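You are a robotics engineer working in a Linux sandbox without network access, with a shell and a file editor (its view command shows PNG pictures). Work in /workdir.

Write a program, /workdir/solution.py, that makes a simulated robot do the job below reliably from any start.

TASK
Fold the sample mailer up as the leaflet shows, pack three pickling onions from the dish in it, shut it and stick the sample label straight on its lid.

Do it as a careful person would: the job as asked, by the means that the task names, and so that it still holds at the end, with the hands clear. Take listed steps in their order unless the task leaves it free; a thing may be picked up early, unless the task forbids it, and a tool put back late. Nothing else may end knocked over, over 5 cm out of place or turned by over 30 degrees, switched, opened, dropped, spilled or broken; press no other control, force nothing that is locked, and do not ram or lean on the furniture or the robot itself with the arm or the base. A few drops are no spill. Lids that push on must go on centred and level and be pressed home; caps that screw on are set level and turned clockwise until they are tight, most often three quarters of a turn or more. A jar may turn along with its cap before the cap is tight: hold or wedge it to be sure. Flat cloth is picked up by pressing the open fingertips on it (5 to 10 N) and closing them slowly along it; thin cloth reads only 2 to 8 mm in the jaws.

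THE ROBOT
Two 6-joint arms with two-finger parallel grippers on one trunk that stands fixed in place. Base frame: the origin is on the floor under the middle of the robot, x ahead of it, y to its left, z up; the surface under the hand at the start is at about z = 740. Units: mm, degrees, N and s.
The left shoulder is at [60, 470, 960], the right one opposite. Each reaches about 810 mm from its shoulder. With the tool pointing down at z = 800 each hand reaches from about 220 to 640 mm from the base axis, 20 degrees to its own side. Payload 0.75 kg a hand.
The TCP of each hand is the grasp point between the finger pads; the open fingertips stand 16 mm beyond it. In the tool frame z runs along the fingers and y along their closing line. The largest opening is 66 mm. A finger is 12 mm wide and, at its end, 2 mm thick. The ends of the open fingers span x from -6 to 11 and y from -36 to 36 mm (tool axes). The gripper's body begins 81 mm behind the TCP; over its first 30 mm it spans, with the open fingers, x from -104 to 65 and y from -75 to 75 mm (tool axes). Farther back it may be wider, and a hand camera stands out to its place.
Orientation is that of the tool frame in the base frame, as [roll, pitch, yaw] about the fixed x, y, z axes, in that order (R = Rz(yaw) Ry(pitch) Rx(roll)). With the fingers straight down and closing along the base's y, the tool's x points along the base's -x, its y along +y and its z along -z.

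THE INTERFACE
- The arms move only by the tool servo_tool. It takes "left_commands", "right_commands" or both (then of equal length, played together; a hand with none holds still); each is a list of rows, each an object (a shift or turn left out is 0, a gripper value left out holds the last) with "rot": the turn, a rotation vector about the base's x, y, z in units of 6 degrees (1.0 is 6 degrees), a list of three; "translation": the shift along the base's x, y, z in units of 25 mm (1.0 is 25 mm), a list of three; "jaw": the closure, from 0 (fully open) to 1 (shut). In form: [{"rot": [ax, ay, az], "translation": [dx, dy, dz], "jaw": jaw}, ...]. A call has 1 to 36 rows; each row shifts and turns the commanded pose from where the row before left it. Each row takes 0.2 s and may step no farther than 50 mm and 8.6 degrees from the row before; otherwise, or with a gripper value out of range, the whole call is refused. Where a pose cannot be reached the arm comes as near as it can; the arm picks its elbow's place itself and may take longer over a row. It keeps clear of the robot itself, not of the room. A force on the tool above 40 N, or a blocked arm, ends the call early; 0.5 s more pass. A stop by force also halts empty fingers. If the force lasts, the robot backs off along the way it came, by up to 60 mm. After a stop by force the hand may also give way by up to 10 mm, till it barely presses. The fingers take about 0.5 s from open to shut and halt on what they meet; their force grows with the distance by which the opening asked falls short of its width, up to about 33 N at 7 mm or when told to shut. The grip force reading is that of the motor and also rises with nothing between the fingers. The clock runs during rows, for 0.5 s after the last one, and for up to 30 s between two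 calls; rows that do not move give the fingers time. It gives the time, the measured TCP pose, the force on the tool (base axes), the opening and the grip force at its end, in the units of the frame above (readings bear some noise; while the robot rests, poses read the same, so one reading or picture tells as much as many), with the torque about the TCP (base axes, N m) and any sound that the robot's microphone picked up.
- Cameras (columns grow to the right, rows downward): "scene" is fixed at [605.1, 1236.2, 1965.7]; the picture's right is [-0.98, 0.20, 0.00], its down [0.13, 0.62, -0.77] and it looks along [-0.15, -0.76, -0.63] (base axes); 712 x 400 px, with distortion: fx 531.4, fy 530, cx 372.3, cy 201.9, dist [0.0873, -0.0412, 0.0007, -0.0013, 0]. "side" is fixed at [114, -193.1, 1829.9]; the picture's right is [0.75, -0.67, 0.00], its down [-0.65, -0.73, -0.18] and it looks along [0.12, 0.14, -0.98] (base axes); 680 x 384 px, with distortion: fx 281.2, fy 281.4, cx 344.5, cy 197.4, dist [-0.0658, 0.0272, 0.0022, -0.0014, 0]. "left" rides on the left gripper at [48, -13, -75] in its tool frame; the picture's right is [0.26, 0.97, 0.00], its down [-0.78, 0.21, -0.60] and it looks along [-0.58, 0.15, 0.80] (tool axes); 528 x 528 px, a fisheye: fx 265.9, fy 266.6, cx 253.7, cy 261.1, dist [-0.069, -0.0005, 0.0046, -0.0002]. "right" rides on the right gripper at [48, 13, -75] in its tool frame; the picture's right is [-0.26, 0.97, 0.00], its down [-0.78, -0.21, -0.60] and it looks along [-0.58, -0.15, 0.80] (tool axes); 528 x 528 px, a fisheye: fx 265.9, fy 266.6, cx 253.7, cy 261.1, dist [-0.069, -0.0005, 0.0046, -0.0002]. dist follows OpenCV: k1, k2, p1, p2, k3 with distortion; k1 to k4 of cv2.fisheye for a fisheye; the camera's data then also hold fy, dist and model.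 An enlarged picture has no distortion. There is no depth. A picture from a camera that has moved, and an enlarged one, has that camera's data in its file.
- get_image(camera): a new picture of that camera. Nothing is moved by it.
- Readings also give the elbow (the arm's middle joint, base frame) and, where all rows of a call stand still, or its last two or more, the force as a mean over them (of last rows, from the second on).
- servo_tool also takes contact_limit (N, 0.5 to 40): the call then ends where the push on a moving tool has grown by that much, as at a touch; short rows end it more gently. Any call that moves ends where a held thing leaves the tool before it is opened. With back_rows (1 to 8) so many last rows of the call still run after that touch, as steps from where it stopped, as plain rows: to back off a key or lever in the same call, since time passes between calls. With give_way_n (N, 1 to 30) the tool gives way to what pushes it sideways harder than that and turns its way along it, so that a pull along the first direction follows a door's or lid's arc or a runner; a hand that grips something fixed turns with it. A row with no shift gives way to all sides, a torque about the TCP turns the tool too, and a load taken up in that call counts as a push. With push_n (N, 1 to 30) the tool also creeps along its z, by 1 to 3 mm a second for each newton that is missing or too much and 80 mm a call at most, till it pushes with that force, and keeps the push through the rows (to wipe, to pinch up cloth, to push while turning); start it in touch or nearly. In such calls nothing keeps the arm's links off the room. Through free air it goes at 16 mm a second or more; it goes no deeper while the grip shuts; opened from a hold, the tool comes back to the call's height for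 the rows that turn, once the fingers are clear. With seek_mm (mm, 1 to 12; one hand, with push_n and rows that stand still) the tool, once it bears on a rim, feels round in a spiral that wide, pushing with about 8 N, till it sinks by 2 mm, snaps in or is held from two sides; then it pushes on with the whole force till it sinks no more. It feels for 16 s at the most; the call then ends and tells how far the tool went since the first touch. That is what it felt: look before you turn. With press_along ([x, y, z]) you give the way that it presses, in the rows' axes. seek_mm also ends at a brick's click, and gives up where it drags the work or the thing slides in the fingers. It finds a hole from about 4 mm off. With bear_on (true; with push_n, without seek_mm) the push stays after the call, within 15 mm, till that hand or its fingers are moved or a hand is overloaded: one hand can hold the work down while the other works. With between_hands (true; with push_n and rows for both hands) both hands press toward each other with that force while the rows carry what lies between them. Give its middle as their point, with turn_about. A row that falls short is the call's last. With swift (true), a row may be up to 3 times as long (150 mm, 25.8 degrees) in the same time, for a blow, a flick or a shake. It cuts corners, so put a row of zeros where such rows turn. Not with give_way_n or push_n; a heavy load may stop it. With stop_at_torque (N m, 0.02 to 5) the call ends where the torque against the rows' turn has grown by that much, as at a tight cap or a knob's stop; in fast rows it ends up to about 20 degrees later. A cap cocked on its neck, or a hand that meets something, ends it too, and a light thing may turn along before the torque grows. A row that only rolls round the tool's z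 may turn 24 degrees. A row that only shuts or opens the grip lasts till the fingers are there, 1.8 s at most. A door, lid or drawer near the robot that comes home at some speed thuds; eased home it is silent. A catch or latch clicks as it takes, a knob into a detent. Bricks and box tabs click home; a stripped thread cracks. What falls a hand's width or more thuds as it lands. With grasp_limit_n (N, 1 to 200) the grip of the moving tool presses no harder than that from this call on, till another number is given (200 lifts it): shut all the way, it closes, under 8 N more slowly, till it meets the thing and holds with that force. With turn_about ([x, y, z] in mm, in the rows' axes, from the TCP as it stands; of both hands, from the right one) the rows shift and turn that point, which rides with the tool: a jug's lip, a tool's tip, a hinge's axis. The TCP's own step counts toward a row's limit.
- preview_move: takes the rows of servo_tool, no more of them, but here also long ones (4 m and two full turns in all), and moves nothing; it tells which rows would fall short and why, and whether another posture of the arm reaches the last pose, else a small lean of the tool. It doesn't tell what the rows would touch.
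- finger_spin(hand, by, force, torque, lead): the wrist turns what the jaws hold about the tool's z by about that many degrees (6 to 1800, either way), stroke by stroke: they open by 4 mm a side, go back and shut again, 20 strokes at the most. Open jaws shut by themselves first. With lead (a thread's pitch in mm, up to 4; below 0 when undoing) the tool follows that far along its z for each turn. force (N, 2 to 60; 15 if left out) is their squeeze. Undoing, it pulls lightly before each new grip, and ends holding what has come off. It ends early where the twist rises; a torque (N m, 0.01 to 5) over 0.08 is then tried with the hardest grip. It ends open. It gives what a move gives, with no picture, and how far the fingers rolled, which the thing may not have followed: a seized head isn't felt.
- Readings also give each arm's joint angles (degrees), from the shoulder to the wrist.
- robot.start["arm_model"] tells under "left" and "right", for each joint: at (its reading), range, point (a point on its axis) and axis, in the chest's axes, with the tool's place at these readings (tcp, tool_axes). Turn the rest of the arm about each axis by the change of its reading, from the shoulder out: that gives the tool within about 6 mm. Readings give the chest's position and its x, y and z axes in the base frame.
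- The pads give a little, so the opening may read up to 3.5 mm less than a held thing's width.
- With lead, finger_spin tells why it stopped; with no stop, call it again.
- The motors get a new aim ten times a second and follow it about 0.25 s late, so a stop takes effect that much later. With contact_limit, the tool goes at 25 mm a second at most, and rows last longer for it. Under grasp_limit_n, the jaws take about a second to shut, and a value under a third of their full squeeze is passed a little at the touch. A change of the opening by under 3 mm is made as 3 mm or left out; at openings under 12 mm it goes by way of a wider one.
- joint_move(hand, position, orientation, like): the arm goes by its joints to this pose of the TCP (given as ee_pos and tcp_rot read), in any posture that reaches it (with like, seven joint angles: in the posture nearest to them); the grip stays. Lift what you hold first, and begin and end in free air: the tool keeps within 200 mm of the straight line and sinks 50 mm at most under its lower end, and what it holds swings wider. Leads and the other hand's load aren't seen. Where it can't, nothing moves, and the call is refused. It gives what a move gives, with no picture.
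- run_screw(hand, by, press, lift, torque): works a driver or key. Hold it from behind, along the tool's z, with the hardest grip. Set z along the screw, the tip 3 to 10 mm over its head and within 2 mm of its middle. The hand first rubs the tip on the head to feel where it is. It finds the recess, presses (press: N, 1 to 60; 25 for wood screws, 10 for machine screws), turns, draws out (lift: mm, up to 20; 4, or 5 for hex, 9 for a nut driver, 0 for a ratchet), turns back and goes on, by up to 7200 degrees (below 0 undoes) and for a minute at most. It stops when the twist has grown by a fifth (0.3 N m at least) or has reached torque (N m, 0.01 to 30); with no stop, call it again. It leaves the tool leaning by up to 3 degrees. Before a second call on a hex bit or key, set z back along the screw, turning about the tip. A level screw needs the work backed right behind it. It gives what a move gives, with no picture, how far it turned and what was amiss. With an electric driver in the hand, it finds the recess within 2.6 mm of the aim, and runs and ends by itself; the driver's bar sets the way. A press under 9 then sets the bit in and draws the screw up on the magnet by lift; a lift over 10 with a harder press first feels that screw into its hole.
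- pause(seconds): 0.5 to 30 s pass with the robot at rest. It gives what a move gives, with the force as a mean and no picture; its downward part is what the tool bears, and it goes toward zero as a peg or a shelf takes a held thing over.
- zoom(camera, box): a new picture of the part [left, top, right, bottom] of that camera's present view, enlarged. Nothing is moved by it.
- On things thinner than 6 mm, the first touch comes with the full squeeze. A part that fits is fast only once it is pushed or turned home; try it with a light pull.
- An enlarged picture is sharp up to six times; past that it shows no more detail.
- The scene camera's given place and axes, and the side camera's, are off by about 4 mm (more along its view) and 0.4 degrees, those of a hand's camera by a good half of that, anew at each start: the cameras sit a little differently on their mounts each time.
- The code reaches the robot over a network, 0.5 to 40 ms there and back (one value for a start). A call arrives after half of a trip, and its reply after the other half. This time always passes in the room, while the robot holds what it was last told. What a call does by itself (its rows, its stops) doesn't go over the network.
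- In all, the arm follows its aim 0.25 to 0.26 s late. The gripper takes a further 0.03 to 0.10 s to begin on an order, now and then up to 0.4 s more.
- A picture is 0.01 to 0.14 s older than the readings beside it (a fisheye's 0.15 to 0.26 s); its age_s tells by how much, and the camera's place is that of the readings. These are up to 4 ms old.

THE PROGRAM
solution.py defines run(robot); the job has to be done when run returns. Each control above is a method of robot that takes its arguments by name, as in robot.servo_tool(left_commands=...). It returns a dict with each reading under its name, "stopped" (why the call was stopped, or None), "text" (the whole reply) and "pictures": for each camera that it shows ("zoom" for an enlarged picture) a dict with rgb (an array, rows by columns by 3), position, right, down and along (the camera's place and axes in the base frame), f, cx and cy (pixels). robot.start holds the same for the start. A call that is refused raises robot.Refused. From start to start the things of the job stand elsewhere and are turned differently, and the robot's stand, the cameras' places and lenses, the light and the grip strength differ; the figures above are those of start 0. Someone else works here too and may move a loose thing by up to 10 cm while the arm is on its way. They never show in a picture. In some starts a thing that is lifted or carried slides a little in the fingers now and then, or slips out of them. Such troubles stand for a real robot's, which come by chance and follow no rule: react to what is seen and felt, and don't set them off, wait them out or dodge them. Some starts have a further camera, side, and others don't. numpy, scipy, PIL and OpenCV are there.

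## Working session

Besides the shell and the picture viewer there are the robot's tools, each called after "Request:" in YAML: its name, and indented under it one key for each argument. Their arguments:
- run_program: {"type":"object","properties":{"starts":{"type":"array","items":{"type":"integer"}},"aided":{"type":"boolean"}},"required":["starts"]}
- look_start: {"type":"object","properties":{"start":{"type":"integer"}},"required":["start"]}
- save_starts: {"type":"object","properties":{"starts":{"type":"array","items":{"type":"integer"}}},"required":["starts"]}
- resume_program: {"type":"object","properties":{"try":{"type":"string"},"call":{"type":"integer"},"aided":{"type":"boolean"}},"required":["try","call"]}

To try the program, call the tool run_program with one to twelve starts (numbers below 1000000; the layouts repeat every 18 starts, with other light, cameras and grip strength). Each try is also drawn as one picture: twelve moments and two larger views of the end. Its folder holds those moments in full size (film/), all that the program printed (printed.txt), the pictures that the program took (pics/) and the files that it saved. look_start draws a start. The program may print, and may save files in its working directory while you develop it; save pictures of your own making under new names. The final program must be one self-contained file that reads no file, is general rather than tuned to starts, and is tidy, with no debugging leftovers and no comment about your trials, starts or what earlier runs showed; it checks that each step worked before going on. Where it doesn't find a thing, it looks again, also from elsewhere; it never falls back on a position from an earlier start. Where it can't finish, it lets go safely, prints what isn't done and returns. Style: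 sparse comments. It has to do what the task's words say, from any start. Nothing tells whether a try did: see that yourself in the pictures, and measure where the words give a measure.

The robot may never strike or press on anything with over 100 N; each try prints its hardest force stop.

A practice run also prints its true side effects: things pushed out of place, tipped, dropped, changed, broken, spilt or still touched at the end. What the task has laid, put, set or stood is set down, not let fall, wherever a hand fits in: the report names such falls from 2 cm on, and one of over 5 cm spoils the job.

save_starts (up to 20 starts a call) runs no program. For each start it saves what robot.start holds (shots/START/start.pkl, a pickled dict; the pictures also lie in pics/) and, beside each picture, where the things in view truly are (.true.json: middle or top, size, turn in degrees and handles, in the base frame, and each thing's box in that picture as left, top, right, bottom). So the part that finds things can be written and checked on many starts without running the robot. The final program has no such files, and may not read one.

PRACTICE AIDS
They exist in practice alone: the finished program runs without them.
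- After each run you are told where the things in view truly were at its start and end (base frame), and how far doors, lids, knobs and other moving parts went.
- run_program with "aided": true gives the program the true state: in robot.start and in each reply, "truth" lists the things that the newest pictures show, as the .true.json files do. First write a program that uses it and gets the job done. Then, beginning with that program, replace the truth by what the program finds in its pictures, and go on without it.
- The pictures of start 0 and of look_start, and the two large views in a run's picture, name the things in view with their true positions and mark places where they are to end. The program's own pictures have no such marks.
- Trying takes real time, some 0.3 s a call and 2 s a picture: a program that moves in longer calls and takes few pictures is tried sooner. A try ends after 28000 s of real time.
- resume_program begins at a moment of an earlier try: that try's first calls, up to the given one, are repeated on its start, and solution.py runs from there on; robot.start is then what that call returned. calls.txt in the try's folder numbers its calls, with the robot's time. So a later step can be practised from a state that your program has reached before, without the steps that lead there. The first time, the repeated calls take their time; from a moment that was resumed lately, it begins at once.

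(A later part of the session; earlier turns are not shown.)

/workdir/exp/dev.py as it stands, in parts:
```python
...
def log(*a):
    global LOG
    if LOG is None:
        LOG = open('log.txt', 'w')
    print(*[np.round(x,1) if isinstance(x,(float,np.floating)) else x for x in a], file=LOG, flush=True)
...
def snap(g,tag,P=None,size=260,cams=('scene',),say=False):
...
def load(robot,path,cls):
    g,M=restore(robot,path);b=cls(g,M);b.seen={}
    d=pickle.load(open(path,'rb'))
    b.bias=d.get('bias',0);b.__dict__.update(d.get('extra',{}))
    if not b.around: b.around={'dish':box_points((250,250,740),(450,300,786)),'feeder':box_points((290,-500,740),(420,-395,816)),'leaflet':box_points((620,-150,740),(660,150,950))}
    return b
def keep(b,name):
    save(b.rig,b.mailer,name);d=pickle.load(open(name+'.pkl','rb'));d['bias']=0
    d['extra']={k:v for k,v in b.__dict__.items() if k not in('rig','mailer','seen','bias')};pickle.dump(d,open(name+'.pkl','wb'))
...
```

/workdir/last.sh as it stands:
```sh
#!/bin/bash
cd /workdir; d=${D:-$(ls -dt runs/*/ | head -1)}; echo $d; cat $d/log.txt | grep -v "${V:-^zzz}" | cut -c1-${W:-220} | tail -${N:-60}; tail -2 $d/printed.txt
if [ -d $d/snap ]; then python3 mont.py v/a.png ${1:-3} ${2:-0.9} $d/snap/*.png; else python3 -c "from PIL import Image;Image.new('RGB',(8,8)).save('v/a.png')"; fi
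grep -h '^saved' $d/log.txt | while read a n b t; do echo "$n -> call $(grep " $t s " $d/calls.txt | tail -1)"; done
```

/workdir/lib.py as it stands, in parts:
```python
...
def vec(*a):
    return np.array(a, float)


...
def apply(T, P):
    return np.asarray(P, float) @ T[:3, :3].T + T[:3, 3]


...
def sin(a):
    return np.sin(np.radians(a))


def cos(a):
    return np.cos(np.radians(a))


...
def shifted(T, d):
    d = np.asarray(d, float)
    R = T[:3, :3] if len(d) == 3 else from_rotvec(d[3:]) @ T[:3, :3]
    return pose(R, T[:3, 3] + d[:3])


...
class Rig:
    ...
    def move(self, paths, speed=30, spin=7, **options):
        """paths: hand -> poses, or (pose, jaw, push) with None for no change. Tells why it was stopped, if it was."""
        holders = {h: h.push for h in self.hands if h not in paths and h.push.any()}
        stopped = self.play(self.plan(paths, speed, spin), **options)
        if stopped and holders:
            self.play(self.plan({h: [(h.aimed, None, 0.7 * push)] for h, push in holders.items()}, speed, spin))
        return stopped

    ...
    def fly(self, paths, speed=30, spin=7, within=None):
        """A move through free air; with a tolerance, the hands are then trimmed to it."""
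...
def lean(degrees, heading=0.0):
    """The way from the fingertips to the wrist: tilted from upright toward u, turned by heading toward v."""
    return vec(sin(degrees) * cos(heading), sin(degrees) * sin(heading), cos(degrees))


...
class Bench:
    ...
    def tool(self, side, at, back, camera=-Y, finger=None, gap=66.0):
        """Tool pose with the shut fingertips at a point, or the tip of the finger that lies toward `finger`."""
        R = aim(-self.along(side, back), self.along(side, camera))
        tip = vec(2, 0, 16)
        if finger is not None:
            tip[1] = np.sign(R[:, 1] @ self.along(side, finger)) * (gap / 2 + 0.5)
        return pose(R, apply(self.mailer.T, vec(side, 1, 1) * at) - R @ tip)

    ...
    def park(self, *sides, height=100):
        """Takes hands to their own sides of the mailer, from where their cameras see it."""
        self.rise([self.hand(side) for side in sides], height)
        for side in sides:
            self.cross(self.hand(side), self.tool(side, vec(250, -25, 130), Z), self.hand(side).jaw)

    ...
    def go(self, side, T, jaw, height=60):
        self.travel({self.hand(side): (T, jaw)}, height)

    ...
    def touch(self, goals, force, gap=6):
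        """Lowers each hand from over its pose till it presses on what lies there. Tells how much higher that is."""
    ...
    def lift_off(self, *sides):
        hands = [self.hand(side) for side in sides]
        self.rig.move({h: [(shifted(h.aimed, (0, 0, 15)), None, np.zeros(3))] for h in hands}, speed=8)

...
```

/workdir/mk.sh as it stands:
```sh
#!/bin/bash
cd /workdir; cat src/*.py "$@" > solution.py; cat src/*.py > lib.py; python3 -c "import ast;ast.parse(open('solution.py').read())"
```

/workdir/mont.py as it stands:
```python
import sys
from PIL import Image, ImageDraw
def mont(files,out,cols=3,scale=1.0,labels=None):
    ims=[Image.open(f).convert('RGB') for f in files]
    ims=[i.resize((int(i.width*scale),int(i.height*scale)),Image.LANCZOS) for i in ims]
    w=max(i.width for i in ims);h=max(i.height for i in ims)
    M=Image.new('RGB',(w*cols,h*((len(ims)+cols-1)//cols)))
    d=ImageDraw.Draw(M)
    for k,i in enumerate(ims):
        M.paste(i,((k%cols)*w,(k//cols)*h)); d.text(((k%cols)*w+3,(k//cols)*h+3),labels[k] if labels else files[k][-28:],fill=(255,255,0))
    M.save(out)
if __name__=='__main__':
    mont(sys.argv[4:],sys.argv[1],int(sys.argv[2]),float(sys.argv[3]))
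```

Request:
resume_program:
  try: "108_start7"
  call: 762
  aided: true

```text
start 7: the program ran to its end; ended at 1006 s after 43 calls; force stops 0; side effects: ship label is still touched; picture: runs/110_start7/film.png
truly, at the start (base frame, mm): sample mailer middle [338.0, -23.0, 741.0], turned -60.0 degrees; pickling onion middle [272.0, 278.0, 764.0], turned -90.0 degrees; sample mailer inside top [341.0, -21.0, 743.0], turned -60.0 degrees; pickling onion middle [348.0, 272.0, 765.0], turned -90.0 degrees; pickling onion middle [424.0, 277.0, 763.0], turned -90.0 degrees; sample label middle [338.0, -425.0, 815.0], turned -69.0 degrees; sample mailer front wall middle [261.0, -67.0, 741.0], turned to 0.0 degrees (shut 90.0, open 0.0); sample mailer right outer wall middle [403.0, -136.0, 741.0], turned to -0.0 degrees (shut 90.0, open 0.0); sample mailer right front ear middle [322.0, -170.0, 741.0], turned to -0.0 degrees (shut 90.0, open 0.0); dish middle [348.0, 277.0, 749.0], turned -90.0 degrees; sample mailer right wall top middle [421.0, -167.0, 741.0], turned to 0.0 degrees (shut 90.0, open 0.0); sample mailer left back ear middle [353.0, 125.0, 741.0], turned to 0.0 degrees (shut 90.0, open 0.0); sample mailer left lid wing middle [435.0, 162.0, 741.0], turned to 0.0 degrees (shut 90.0, open 0.0); sample mailer back wall middle [415.0, 22.0, 741.0], turned to -0.0 degrees (shut 90.0, open 0.0); sample mailer right back ear middle [473.0, -83.0, 741.0], turned to 0.0 degrees (shut 90.0, open 0.0); sample mailer right inner wall middle [439.0, -198.0, 741.0], turned to 0.0 degrees (shut 90.0, open 0.0)
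truly, at the end (base frame, mm): sample mailer middle [353.0, 15.0, 741.0], turned -91.0 degrees; sample label middle [385.0, -408.0, 907.0], turned -69.0 degrees; dish middle [348.0, 277.0, 749.0], turned -90.0 degrees; label feeder middle [373.0, -411.0, 777.0], turned -69.0 degrees; sample mailer left wall top middle [355.0, 110.0, 807.0], turned to 80.6 degrees (shut 90.0, open 0.0); sample mailer left outer wall middle [355.0, 113.0, 774.0], turned to 89.6 degrees (shut 90.0, open 0.0); sample mailer left inner wall middle [355.0, 106.0, 776.0], turned to 98.7 degrees (shut 90.0, open 0.0); sample mailer left lid wing middle [356.0, 101.0, 780.0], turned to 91.7 degrees (shut 90.0, open 0.0); sample mailer lid middle [353.0, 15.0, 804.0], turned to 91.3 degrees (shut 90.0, open 0.0); sample mailer front wall middle [296.0, 16.0, 774.0], turned to 89.3 degrees (shut 90.0, open 0.0); sample mailer tuck flap middle [299.0, 16.0, 773.0], turned to 88.3 degrees (shut 90.0, open 0.0); sample mailer back wall middle [408.0, 14.0, 774.0], turned to 91.1 degrees (shut 90.0, open 0.0); sample mailer right wall top middle [351.0, -80.0, 807.0], turned to 81.2 degrees (shut 90.0, open 0.0); sample mailer right inner wall middle [351.0, -76.0, 776.0], turned to 98.1 degrees (shut 90.0, open 0.0); sample mailer right outer wall middle [351.0, -84.0, 774.0], turned to 89.6 degrees (shut 90.0, open 0.0)
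truly, parts that move: sample mailer front wall turns from 90 (shut) to 0 (open) degrees: 0 at the start, 0 to 89.3 on the way, 89.3 at the end; sample mailer right outer wall turns from 90 (shut) to 0 (open) degrees: -0 at the start, -0 to 89.6 on the way, 89.6 at the end; sample mailer right front ear turns from 90 (shut) to 0 (open) degrees: -0 at the start, -0 to 89.5 on the way, 89.5 at the end; sample mailer right wall top turns from 90 (shut) to 0 (open) degrees: 0 at the start, 0 to 81.2 on the way, 81.2 at the end; sample mailer left back ear turns from 90 (shut) to 0 (open) degrees: 0 at the start, 0 to 0 on the way, 0 at the end; sample mailer left lid wing turns from 90 (shut) to 0 (open) degrees: 0 at the start, 0 to 91.7 on the way, 91.7 at the end; sample mailer back wall turns from 90 (shut) to 0 (open) degrees: -0 at the start, -0 to 91.1 on the way, 91.1 at the end; sample mailer right back ear turns from 90 (shut) to 0 (open) degrees: 0 at the start, 0 to 0 on the way, 0 at the end
```

```bash
cd /workdir; W=170 N=20 ./last.sh 4 0.6
```

```text
runs/110_start7/
label [ 341.  -423.7   21. ] 0.8
label [ 342.1 -423.5   21. ] 0.7
   touch right [6.8 2.8 0.9 0.6] xy [-0.5 -2.9] [-2.1 -0.8 14.6]
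   touch press 3 [(array([-0.1, -0.3, -4.5]), np.float64(-0.3))]
low [-2.5 -2.2  0.1] 65.9 [-3.1  0.8 -4.5] [([338.0, -425.0, 815.0], -69.0, 0, [814.0, 816.0])]
edge [-5.2 -3.  -1.7] 65.9 [-5.7 -2.  -2.2] [([338.0, -425.0, 816.0], -69.0, 0, [815.0, 817.0])]
curl [-2.4 -1.5 -0.2] 65.9 [-2.  -0.3 -4.8] [([344.0, -423.0, 828.0], -69.0, 0, [815.0, 840.0])]
pinch [-1.7 -1.   0.3] 0.4 [7.1 2.1 0.2] [([338.0, -425.0, 833.0], -69.0, 9, [815.0, 850.0])]
peel [-2.4 -1.5 -0.9] 0.4 [ 0.3 -0.3 -6.4] [([354.0, -419.0, 845.0], -69.0, 49, [815.0, 875.0])]
off [-3.7 -2.   0.7] 0.4 [ 1.1 -0.1 -5.7] [([385.0, -408.0, 907.0], -69.0, 83, [862.0, 952.0])]
saved s13 t 1006.2
s13 -> call 804 1006.2 s zoom
```

View /workdir/v/a.png

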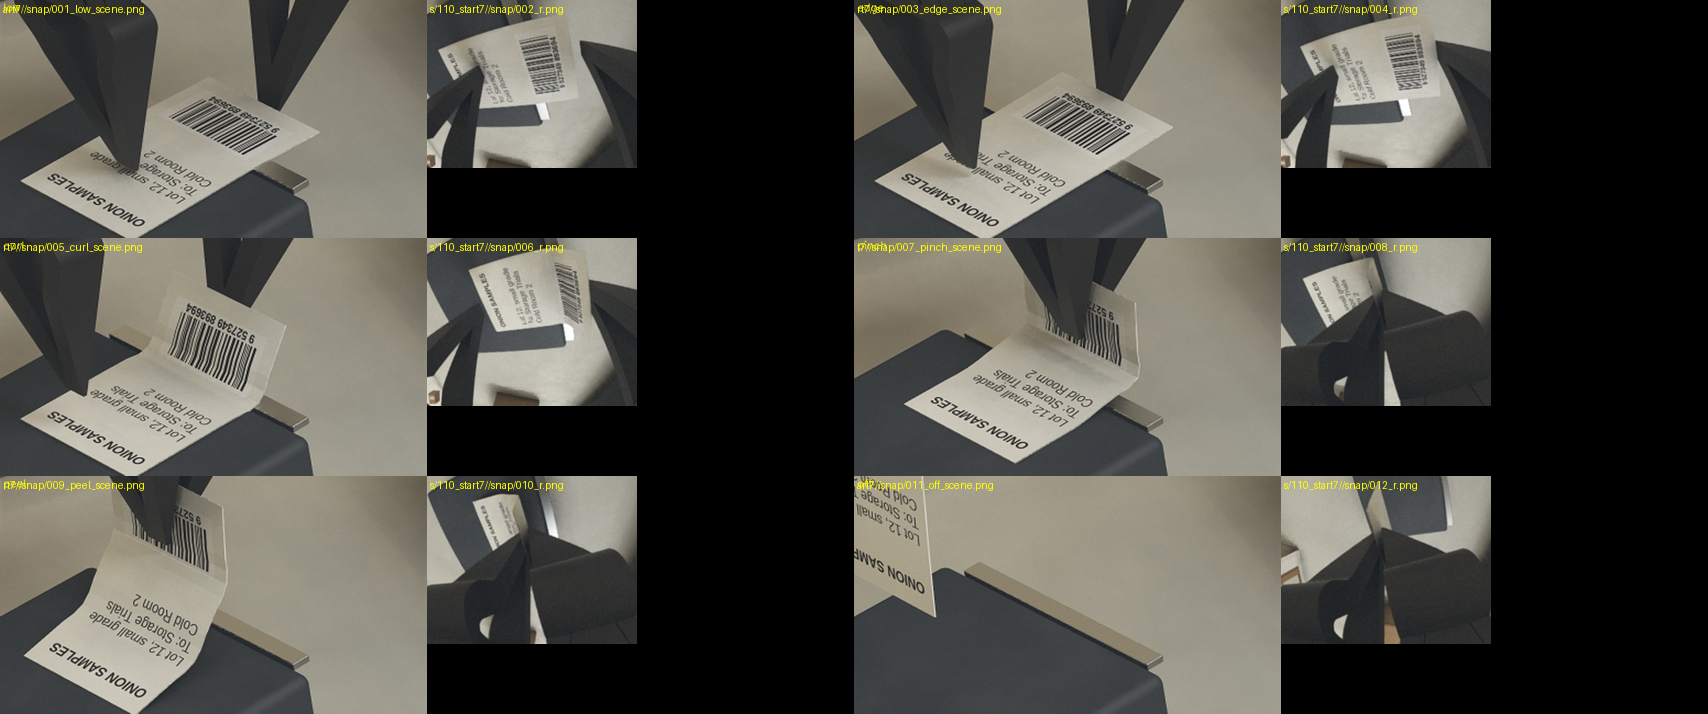

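```bash
cd /workdir; cat >> src/j_label.py <<'E'

    def lay_label(self, free=63):
        rig, hand, top = self.rig, self.hand(1), 67.5

        def at(v, w, slope=50, gap=0):
            """The lower fingertip, measured from where the label's far end is to lie."""
            return self.tool(1, vec(15, 45 + v, top + w), lean(90 - slope, -90), X, -Y, gap), 1 - gap / 66

        def show(tag):
            t = [t for c in ('side', 'left') for t in rig.robot.get_image(camera=c)['truth'] if t['name'] in ('sample label', 'sample mailer')]
            log(tag, self.mailer.T[:3, :3].T @ (hand.T - hand.aimed)[:3, 3], hand.width, *{str([k[n] for n in k if n not in ('name', 'size', 'box')]) for k in t})
            snap(rig, tag, apply(self.mailer.T, (15, 0, 80)), 110, ('scene',))

        self.go(1, *at(-free * cos(50), free * sin(50) + 20), 170)
        show('over')
        rig.fly({hand: [at(-free * cos(50), free * sin(50) + 4)]}, within=1)
        show('near')
        for a in (46, 35, 22, 8):
            rig.move({hand: [at(-(free - 1.5) * cos(a), (free - 1.5) * sin(a))] * 2}, speed=3)
            show('lay')
        T = self.tool(-1, vec(-15, 20, top), lean(30), Y)
        self.go(-1, shifted(T, 22 * Z), 1, 120)
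        self.touch({self.hand(-1): T}, 6)
        show('held')
        rig.move({hand: [at(1.5 - free, 7, 50, gap) for gap in (7, 14, 20, 20)]})
        show('open')
        for d in (8, 20, 45):
            rig.move({hand: [at(-d - free, 8, 50, 20)] * 2}, speed=3)
            show('pull')
        self.lift_off(-1)
        self.park(1, -1, height=120)
        show('end')
E
cat > exp/e34.py <<'E'

def run(robot):
    b=load(robot,'/workdir/runs/110_start7/s13.pkl',Labeller);g=b.rig;L,R=g.hands;A=lambda n:b.mailer.angles[n]
    if globals().get('DRY'): g.robot=type('r',(),dict(get_image=lambda **k:{'truth':[]}))
    b.lay_label();keep(b,'s14')
E
./mk.sh exp/dev.py exp/e34.py;LIM=12 python3 dry.py | grep -A5 '!\|FAIL' | head -40
```

```text
  ! lay_label>go>travel>cross>swing 1609 hands -12
  ! lay_label>go>travel 1609 hands -19
  ! lay_label 1610 l:fing-lid 7
  ! lay_label 1612 hands -26
  ! lay_label 1615 r:fing-front 11, r:platform 3
```

```bash
cd /workdir; sed -i 's|vec(-15, 20, top), lean(30), Y)|vec(-15, 22, top), lean(52, 15), facing(52, 15, 90))|' src/j_label.py; ./mk.sh exp/dev.py exp/e34.py;LIM=12 python3 dry.py | grep -A5 '!\|FAIL' | head -40
```

```text
  ! lay_label 1610 l:fing-lid -1
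  ! lay_label 1612 hands 7
  ! lay_label 1615 r:fing-front 11, r:platform 3
```

Request:
resume_program:
  try: "110_start7"
  call: 804
  aided: true

```text
start 7: the program ran to its end; ended at 1049 s after 61 calls; force stops 0; side effects: none; picture: runs/111_start7/film.png
truly, at the start (base frame, mm): sample mailer middle [338.0, -23.0, 741.0], turned -60.0 degrees; pickling onion middle [272.0, 278.0, 764.0], turned -90.0 degrees; sample mailer inside top [341.0, -21.0, 743.0], turned -60.0 degrees; pickling onion middle [348.0, 272.0, 765.0], turned -90.0 degrees; pickling onion middle [424.0, 277.0, 763.0], turned -90.0 degrees; sample label middle [338.0, -425.0, 815.0], turned -69.0 degrees; sample mailer front wall middle [261.0, -67.0, 741.0], turned to 0.0 degrees (shut 90.0, open 0.0); sample mailer right outer wall middle [403.0, -136.0, 741.0], turned to -0.0 degrees (shut 90.0, open 0.0); sample mailer right front ear middle [322.0, -170.0, 741.0], turned to -0.0 degrees (shut 90.0, open 0.0); dish middle [348.0, 277.0, 749.0], turned -90.0 degrees; sample mailer right wall top middle [421.0, -167.0, 741.0], turned to 0.0 degrees (shut 90.0, open 0.0); sample mailer left back ear middle [353.0, 125.0, 741.0], turned to 0.0 degrees (shut 90.0, open 0.0); sample mailer left lid wing middle [435.0, 162.0, 741.0], turned to 0.0 degrees (shut 90.0, open 0.0); sample mailer back wall middle [415.0, 22.0, 741.0], turned to -0.0 degrees (shut 90.0, open 0.0); sample mailer right back ear middle [473.0, -83.0, 741.0], turned to 0.0 degrees (shut 90.0, open 0.0); sample mailer right inner wall middle [439.0, -198.0, 741.0], turned to 0.0 degrees (shut 90.0, open 0.0)
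truly, at the end (base frame, mm): sample mailer middle [351.0, 14.0, 741.0], turned -91.0 degrees; sample label middle [356.0, 0.0, 806.0], turned -92.0 degrees; dish middle [348.0, 277.0, 749.0], turned -90.0 degrees; sample mailer left wall top middle [353.0, 110.0, 807.0], turned to 80.6 degrees (shut 90.0, open 0.0); sample mailer right wall top middle [349.0, -81.0, 807.0], turned to 81.3 degrees (shut 90.0, open 0.0); sample mailer left outer wall middle [354.0, 113.0, 774.0], turned to 89.6 degrees (shut 90.0, open 0.0); sample mailer right outer wall middle [349.0, -84.0, 774.0], turned to 89.6 degrees (shut 90.0, open 0.0); sample mailer left inner wall middle [353.0, 106.0, 776.0], turned to 98.7 degrees (shut 90.0, open 0.0); sample mailer left lid wing middle [354.0, 101.0, 780.0], turned to 91.7 degrees (shut 90.0, open 0.0); sample mailer right inner wall middle [349.0, -77.0, 776.0], turned to 98.0 degrees (shut 90.0, open 0.0); sample mailer right lid wing middle [351.0, -69.0, 780.0], turned to 99.4 degrees (shut 90.0, open 0.0); label feeder middle [373.0, -411.0, 777.0], turned -69.0 degrees; sample mailer lid middle [352.0, 14.0, 804.0], turned to 91.2 degrees (shut 90.0, open 0.0); sample mailer tuck flap middle [297.0, 16.0, 773.0], turned to 88.4 degrees (shut 90.0, open 0.0); sample mailer front wall middle [294.0, 16.0, 774.0], turned to 89.2 degrees (shut 90.0, open 0.0); sample mailer back wall middle [407.0, 13.0, 774.0], turned to 91.2 degrees (shut 90.0, open 0.0)
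truly, parts that move: sample mailer front wall turns from 90 (shut) to 0 (open) degrees: 0 at the start, 0 to 89.3 on the way, 89.2 at the end; sample mailer right outer wall turns from 90 (shut) to 0 (open) degrees: -0 at the start, -0 to 89.6 on the way, 89.6 at the end; sample mailer right front ear turns from 90 (shut) to 0 (open) degrees: -0 at the start, -0 to -0 on the way, -0 at the end; sample mailer right wall top turns from 90 (shut) to 0 (open) degrees: 0 at the start, 0 to 81.3 on the way, 81.3 at the end; sample mailer left back ear turns from 90 (shut) to 0 (open) degrees: 0 at the start, 0 to 0 on the way, 0 at the end; sample mailer left lid wing turns from 90 (shut) to 0 (open) degrees: 0 at the start, 0 to 91.7 on the way, 91.7 at the end; sample mailer back wall turns from 90 (shut) to 0 (open) degrees: -0 at the start, -0 to 91.2 on the way, 91.2 at the end; sample mailer right back ear turns from 90 (shut) to 0 (open) degrees: 0 at the start, 0 to 0 on the way, 0 at the end
```

```bash
cd /workdir; W=190 N=20 ./last.sh 4 0.55
```

```text
runs/111_start7/
over [-0.2 -0.5 -0.4] 0.4 [[353.0, 15.0, 741.0], -91.0, 0, [740.0, 743.0]] [[368.0, -1.0, 861.0], -92.0, 55, [824.0, 897.0]] [[368.0, -1.0, 861.0], -92.0, 55, [825.0, 897.0]]
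near [-0.1 -0.5 -0.4] 0.4 [[353.0, 15.0, 741.0], -91.0, 0, [740.0, 743.0]] [[367.0, 0.0, 845.0], -92.0, 55, [808.0, 881.0]]
lay [ 0.4  2.  -1.5] 0.4 [[353.0, 15.0, 741.0], -91.0, 0, [740.0, 743.0]] [[373.0, -1.0, 840.0], -92.0, 45, [808.0, 872.0]]
lay [-1.   0.6  0.4] 0.4 [[353.0, 15.0, 741.0], -91.0, 0, [740.0, 743.0]] [[367.0, 1.0, 836.0], -92.0, 39, [808.0, 865.0]]
lay [-0.5  0.7 -0.8] 0.4 [[353.0, 15.0, 741.0], -91.0, 0, [740.0, 743.0]] [[363.0, 0.0, 830.0], -92.0, 27, [808.0, 852.0]]
lay [-0.7  2.2 -2.4] 0.4 [[353.0, 15.0, 741.0], -91.0, 0, [740.0, 743.0]] [[363.0, 0.0, 822.0], -92.0, 7, [808.0, 836.0]]
   touch left [4.4 4.4] xy [ 0.2 -0.1] [-5.6  4.5  4.9]
   touch press 6 [(array([-2.3,  1.2, 10.8]), np.float64(0.3))]
held [-0.1  1.7 -3.8] 0.4 [[362.0, 0.0, 820.0], -92.0, 8, [806.0, 834.0]] [[352.0, 15.0, 741.0], -91.0, 0, [740.0, 743.0]]
open [-1.1  0.1 -5.5] 20.0 [[360.0, 0.0, 819.0], -92.0, 2, [806.0, 831.0]] [[351.0, 14.0, 741.0], -91.0, 0, [740.0, 743.0]]
pull [-2.   0.7 -0.8] 20.0 [[359.0, 0.0, 817.0], -92.0, 2, [806.0, 828.0]] [[351.0, 14.0, 741.0], -91.0, 0, [740.0, 743.0]]
pull [-1.3  1.9 -0. ] 20.0 [[357.0, 0.0, 814.0], -92.0, 2, [806.0, 822.0]] [[351.0, 14.0, 741.0], -91.0, 0, [740.0, 743.0]]
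pull [-1.5  0.6 -1.2] 20.0 [[356.0, 0.0, 808.0], -92.0, 2, [806.0, 809.0]] [[351.0, 14.0, 741.0], -91.0, 0, [740.0, 743.0]]
end [-0.9  1.5 -1.3] 20.0 [[356.0, 0.0, 806.0], -92.0, 2, [804.0, 809.0]] [[351.0, 14.0, 741.0], -91.0, 0, [740.0, 743.0]]
saved s14 t 1048.8
s14 -> call 862 1048.8 s servo_tool
```

View /workdir/v/a.png

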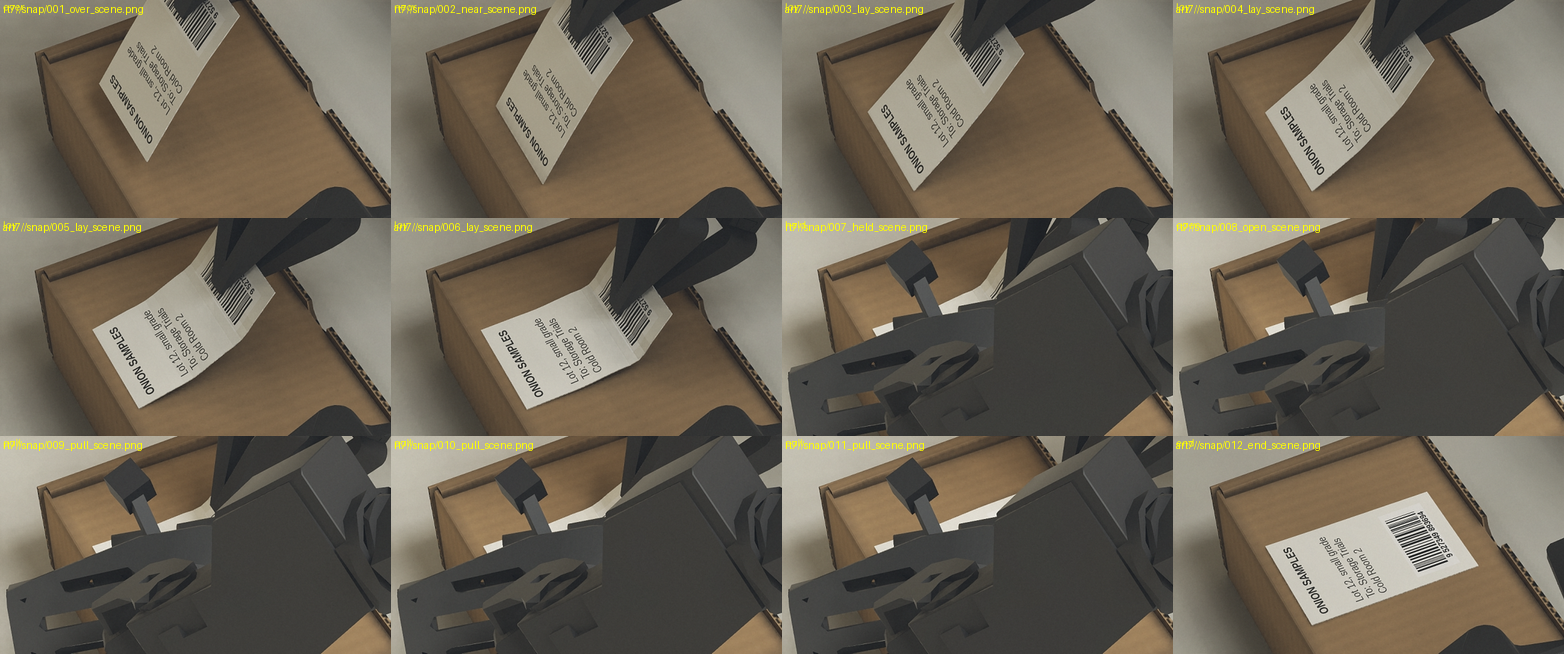

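```bash
cd /workdir; wc -l src/*.py exp/dev.py; cat src/a_head.py src/b_cam.py src/c_model.py
```

```text
   76 src/a_head.py
   68 src/b_cam.py
   91 src/c_model.py
  254 src/d_fit.py
   81 src/d_things.py
  223 src/e_arm.py
  118 src/f_rig.py
  246 src/g_job.py
  245 src/h_fold.py
  133 src/i_pack.py
   84 src/j_label.py
  137 exp/dev.py
 1756 total
"""Fold the sample mailer, pack three onions in it, shut it and label it."""
import re
from functools import partial

import cv2
import numpy as np
from scipy import ndimage
from scipy.optimize import least_squares
from scipy.sparse.csgraph import dijkstra
from scipy.spatial.transform import Rotation, Slerp

TABLE = 740.0
X, Y, Z = np.eye(3)


class Failed(Exception):
    pass


class OutOfReach(Failed):
    pass


def vec(*a):
    return np.array(a, float)


def unit(v):
    v = np.asarray(v, float)
    return v / np.linalg.norm(v)


def turn(axis, degrees):
    return Rotation.from_rotvec(unit(axis) * np.radians(degrees)).as_matrix()


def rotvec(R):
    return np.degrees(Rotation.from_matrix(R).as_rotvec())


def from_rotvec(v):
    return Rotation.from_rotvec(np.radians(v)).as_matrix()


def pose(R=np.eye(3), p=(0, 0, 0)):
    T = np.eye(4)
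    T[:3, :3], T[:3, 3] = R, p
    return T


def apply(T, P):
    return np.asarray(P, float) @ T[:3, :3].T + T[:3, 3]


def inv(T):
    return pose(T[:3, :3].T, -T[:3, :3].T @ T[:3, 3])


def wrap(a):
    return (a + 180) % 360 - 180


def sin(a):
    return np.sin(np.radians(a))


def cos(a):
    return np.cos(np.radians(a))


def aim(z, x):
    """Tool axes with the fingers along z and the camera's side toward x."""
    z = unit(z)
    x = unit(x - np.dot(x, z) * z)
    return np.column_stack([x, np.cross(z, x), z])


class View:
    """A picture with its camera."""

    def __init__(self, picture):
        self.rgb = picture["rgb"]
        axes = np.column_stack([picture["right"], picture["down"], picture["along"]])
        self.T = pose(Rotation.from_matrix(axes).as_matrix(), picture["position"])
        self.f = vec(picture["f"], picture.get("fy", picture["f"]))
        self.c = vec(picture["cx"], picture["cy"])
        self.k = picture.get("dist")
        self.fisheye = picture.get("model") == "fisheye"

    def project(self, P, T=None):
        q = apply(inv(self.T if T is None else T), P)
        x, y, z = q[..., 0], q[..., 1], q[..., 2]
        k = self.k
        if self.fisheye:
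            r = np.hypot(x, y) + 1e-9
            t = np.minimum(np.arctan2(r, z), 1.6)
            s = t * t
            g = t * (1 + s * (k[0] + s * (k[1] + s * (k[2] + s * k[3])))) / r
            u, v = x * g, y * g
        else:
            z = np.maximum(z, 1e-3)
            u, v = np.clip(x / z, -1.8, 1.8), np.clip(y / z, -1.8, 1.8)
            if k is not None:
                s = u * u + v * v
                g = 1 + np.minimum(s, 2) * (k[0] + np.minimum(s, 2) * k[1])
                u, v = (u * g + 2 * k[2] * u * v + k[3] * (s + 2 * u * u),
                        v * g + k[2] * (s + 2 * v * v) + 2 * k[3] * u * v)
        return np.stack([u, v], -1) * self.f + self.c

    def rays(self, pixels, T=None):
        q = (np.asarray(pixels, float).reshape(-1, 2) - self.c) / self.f
        if self.fisheye:
            k, d = self.k, np.linalg.norm(q, axis=1) + 1e-9
            t = d.copy()
            for _ in range(12):
                s = t * t
                t = d / (1 + s * (k[0] + s * (k[1] + s * (k[2] + s * k[3]))))
            r = np.column_stack([q * (np.sin(t) / d)[:, None], np.cos(t)])
        else:
            if self.k is not None:
                q = cv2.undistortPoints(q[:, None], np.eye(3), np.array(self.k, float))[:, 0]
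            r = np.column_stack([q, np.ones(len(q))])
            r /= np.linalg.norm(r, axis=1)[:, None]
        return r @ (self.T if T is None else T)[:3, :3].T

    def on_level(self, pixels, z):
        r, o = self.rays(pixels), self.T[:3, 3]
        return o + r * ((z - o[2]) / r[:, 2])[:, None]

    def inside(self, uv, margin=3):
        h, w = self.rgb.shape[:2]
        ok = (uv[..., 0] > margin) & (uv[..., 0] < w - 1 - margin)
        ok &= (uv[..., 1] > margin) & (uv[..., 1] < h - 1 - margin)
        if self.fisheye:
            ok &= np.linalg.norm((uv - self.c) / self.f, axis=-1) < 0.98
        return ok


def sample(image, uv):
    uv = np.asarray(uv, np.float32)
    flat = uv.reshape(-1, uv.shape[-2], 2)
    out = cv2.remap(image, flat[..., 0], flat[..., 1], cv2.INTER_LINEAR)
    return out.reshape(uv.shape[:-1] + image.shape[2:])


CARD = 3.0


def blank_panels():
    """Panels of the flat blank: parent, a point on the crease, the way out, outline."""
    def both(half):
        return half + [(-u, v) for u, v in half[::-1]]

    notch = [(10 * cos(a), -121.4 + 10 * sin(a)) for a in (0, 30, 60, 89)]
    panels = {
        "base": (None, (0, 0), (0, 1), both([(98.3, -56.5), (98.3, 56.5)])),
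        "front": ("base", (0, -56.5), (0, -1), both(notch[::-1] + [(95, -121.4), (95, -56.5)])),
        "back": ("base", (0, 56.5), (0, 1), both([(95, 56.5), (95, 121.4)])),
        "lid": ("back", (0, 121.4), (0, 1), both([(87.3, 121.4), (87.3, 231.2)])),
        "tuck": ("lid", (0, 231.2), (0, 1), both(
            [(82.3, 231.2), (82.3, 268), (80.3, 277), (76, 283), (70, 287.5), (62, 289.3)])),
    }
    ear = [(95, 58.8), (143.5, 58.8), (147, 62), (147, 103), (123.5, 117.6), (95, 119)]
    wing = [(87.3, 123), (101.7, 126.7), (113.3, 133.7), (123.3, 143), (135, 156.3),
            (142.5, 170), (142.5, 203.5), (87.3, 223.3)]
    for s, side in ((1, "R"), (-1, "L")):
        for name, parent, u, outline in (
                ("outer", "base", 98.3, [(98.3, -57.7), (163.2, -57.7), (163.2, 57.7), (98.3, 57.7)]),
                ("top", "outer" + side, 163.2, [(163.2, -54), (170.1, -53.6), (170.1, 53.6), (163.2, 54)]),
                ("inner", "top" + side, 170.1, [(170.1, -53.6), (234.3, -50.7), (234.3, 50.7), (170.1, 53.6)]),
                ("backear", "back", 95, ear),
                ("frontear", "front", 95, [(a, -b) for a, b in ear[::-1]]),
                ("wing", "lid", 87.3, wing)):
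            panels[name + side] = (parent, (s * u, 0), (s, 0), [(s * a, b) for a, b in outline[::s]])
    return panels


PANELS = blank_panels()
CREASES = list(PANELS)[1:]


def hinge(at, out, angle):
    c, s, d, p = cos(angle), sin(angle), vec(*out, 0), vec(*at, 0)
    R = np.eye(3) + (c - 1) * (np.outer(d, d) + np.outer(Z, Z)) + s * (np.outer(Z, d) - np.outer(d, Z))
    return pose(R, p - R @ p)


def panel_frames(angles):
    """Where each panel lies in the mailer's frame (u right, v back, w up). "tilt" lifts all before the back wall."""
    tilt = angles.get("tilt", 0)
    frames = {"base": pose(p=(0, 0, CARD / 2)) @ hinge((0, 56.5), (0, -1), tilt)}
    for name in CREASES:
        parent, at, out, _ = PANELS[name]
        frames[name] = frames[parent] @ hinge(at, out, angles.get(name, 0) + tilt * (name == "back"))
    return frames


def in_outline(name, q, margin=0.0):
    mask = OUTLINE_DEPTH[name]
    i = np.clip(np.rint(q[..., 1] + 130).astype(int), 0, mask.shape[0] - 1)
    j = np.clip(np.rint(q[..., 0] + 245).astype(int), 0, mask.shape[1] - 1)
    return mask[i, j] > margin


def outline_depth(outline):
    mask = np.zeros((430, 490), np.uint8)
    cv2.fillPoly(mask, [np.rint((np.array(outline) + (245, 130)) * 16).astype(np.int32)], 1, shift=4)
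    return (ndimage.distance_transform_edt(mask) - ndimage.distance_transform_edt(1 - mask)).astype(np.float32)


OUTLINE_DEPTH = {name: outline_depth(p[3]) for name, p in PANELS.items()}


def edge_points(step=5.0):
    """Points along the panels' borders: panel, place, outward normal, and the panel beyond, if any."""
    rows = []
    for k, (name, (parent, _, _, outline)) in enumerate(PANELS.items()):
        outline = np.array(outline, float)
        joined = [n for n, p in PANELS.items() if p[0] == name or n == parent]
        for a, b in zip(outline, np.roll(outline, -1, 0)):
            length = np.linalg.norm(b - a)
            if length < 4.5:
                continue
            n = vec(b[1] - a[1], a[0] - b[0]) / length
            count = max(1, int(length / step))
            for t in (np.arange(count) + 0.5) / count:
                p = a + t * (b - a)
                beyond = [list(PANELS).index(m) for m in joined if in_outline(m, p + 2 * n)]
                rows.append((k, *p, 0, *n, 0, beyond[0] if beyond else -1))
    rows = np.array(rows)
    return rows[:, 0].astype(int), rows[:, 1:4], rows[:, 4:7], rows[:, 7].astype(int)


EDGE_PANEL, EDGE_AT, EDGE_OUT, EDGE_BEYOND = edge_points()
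```

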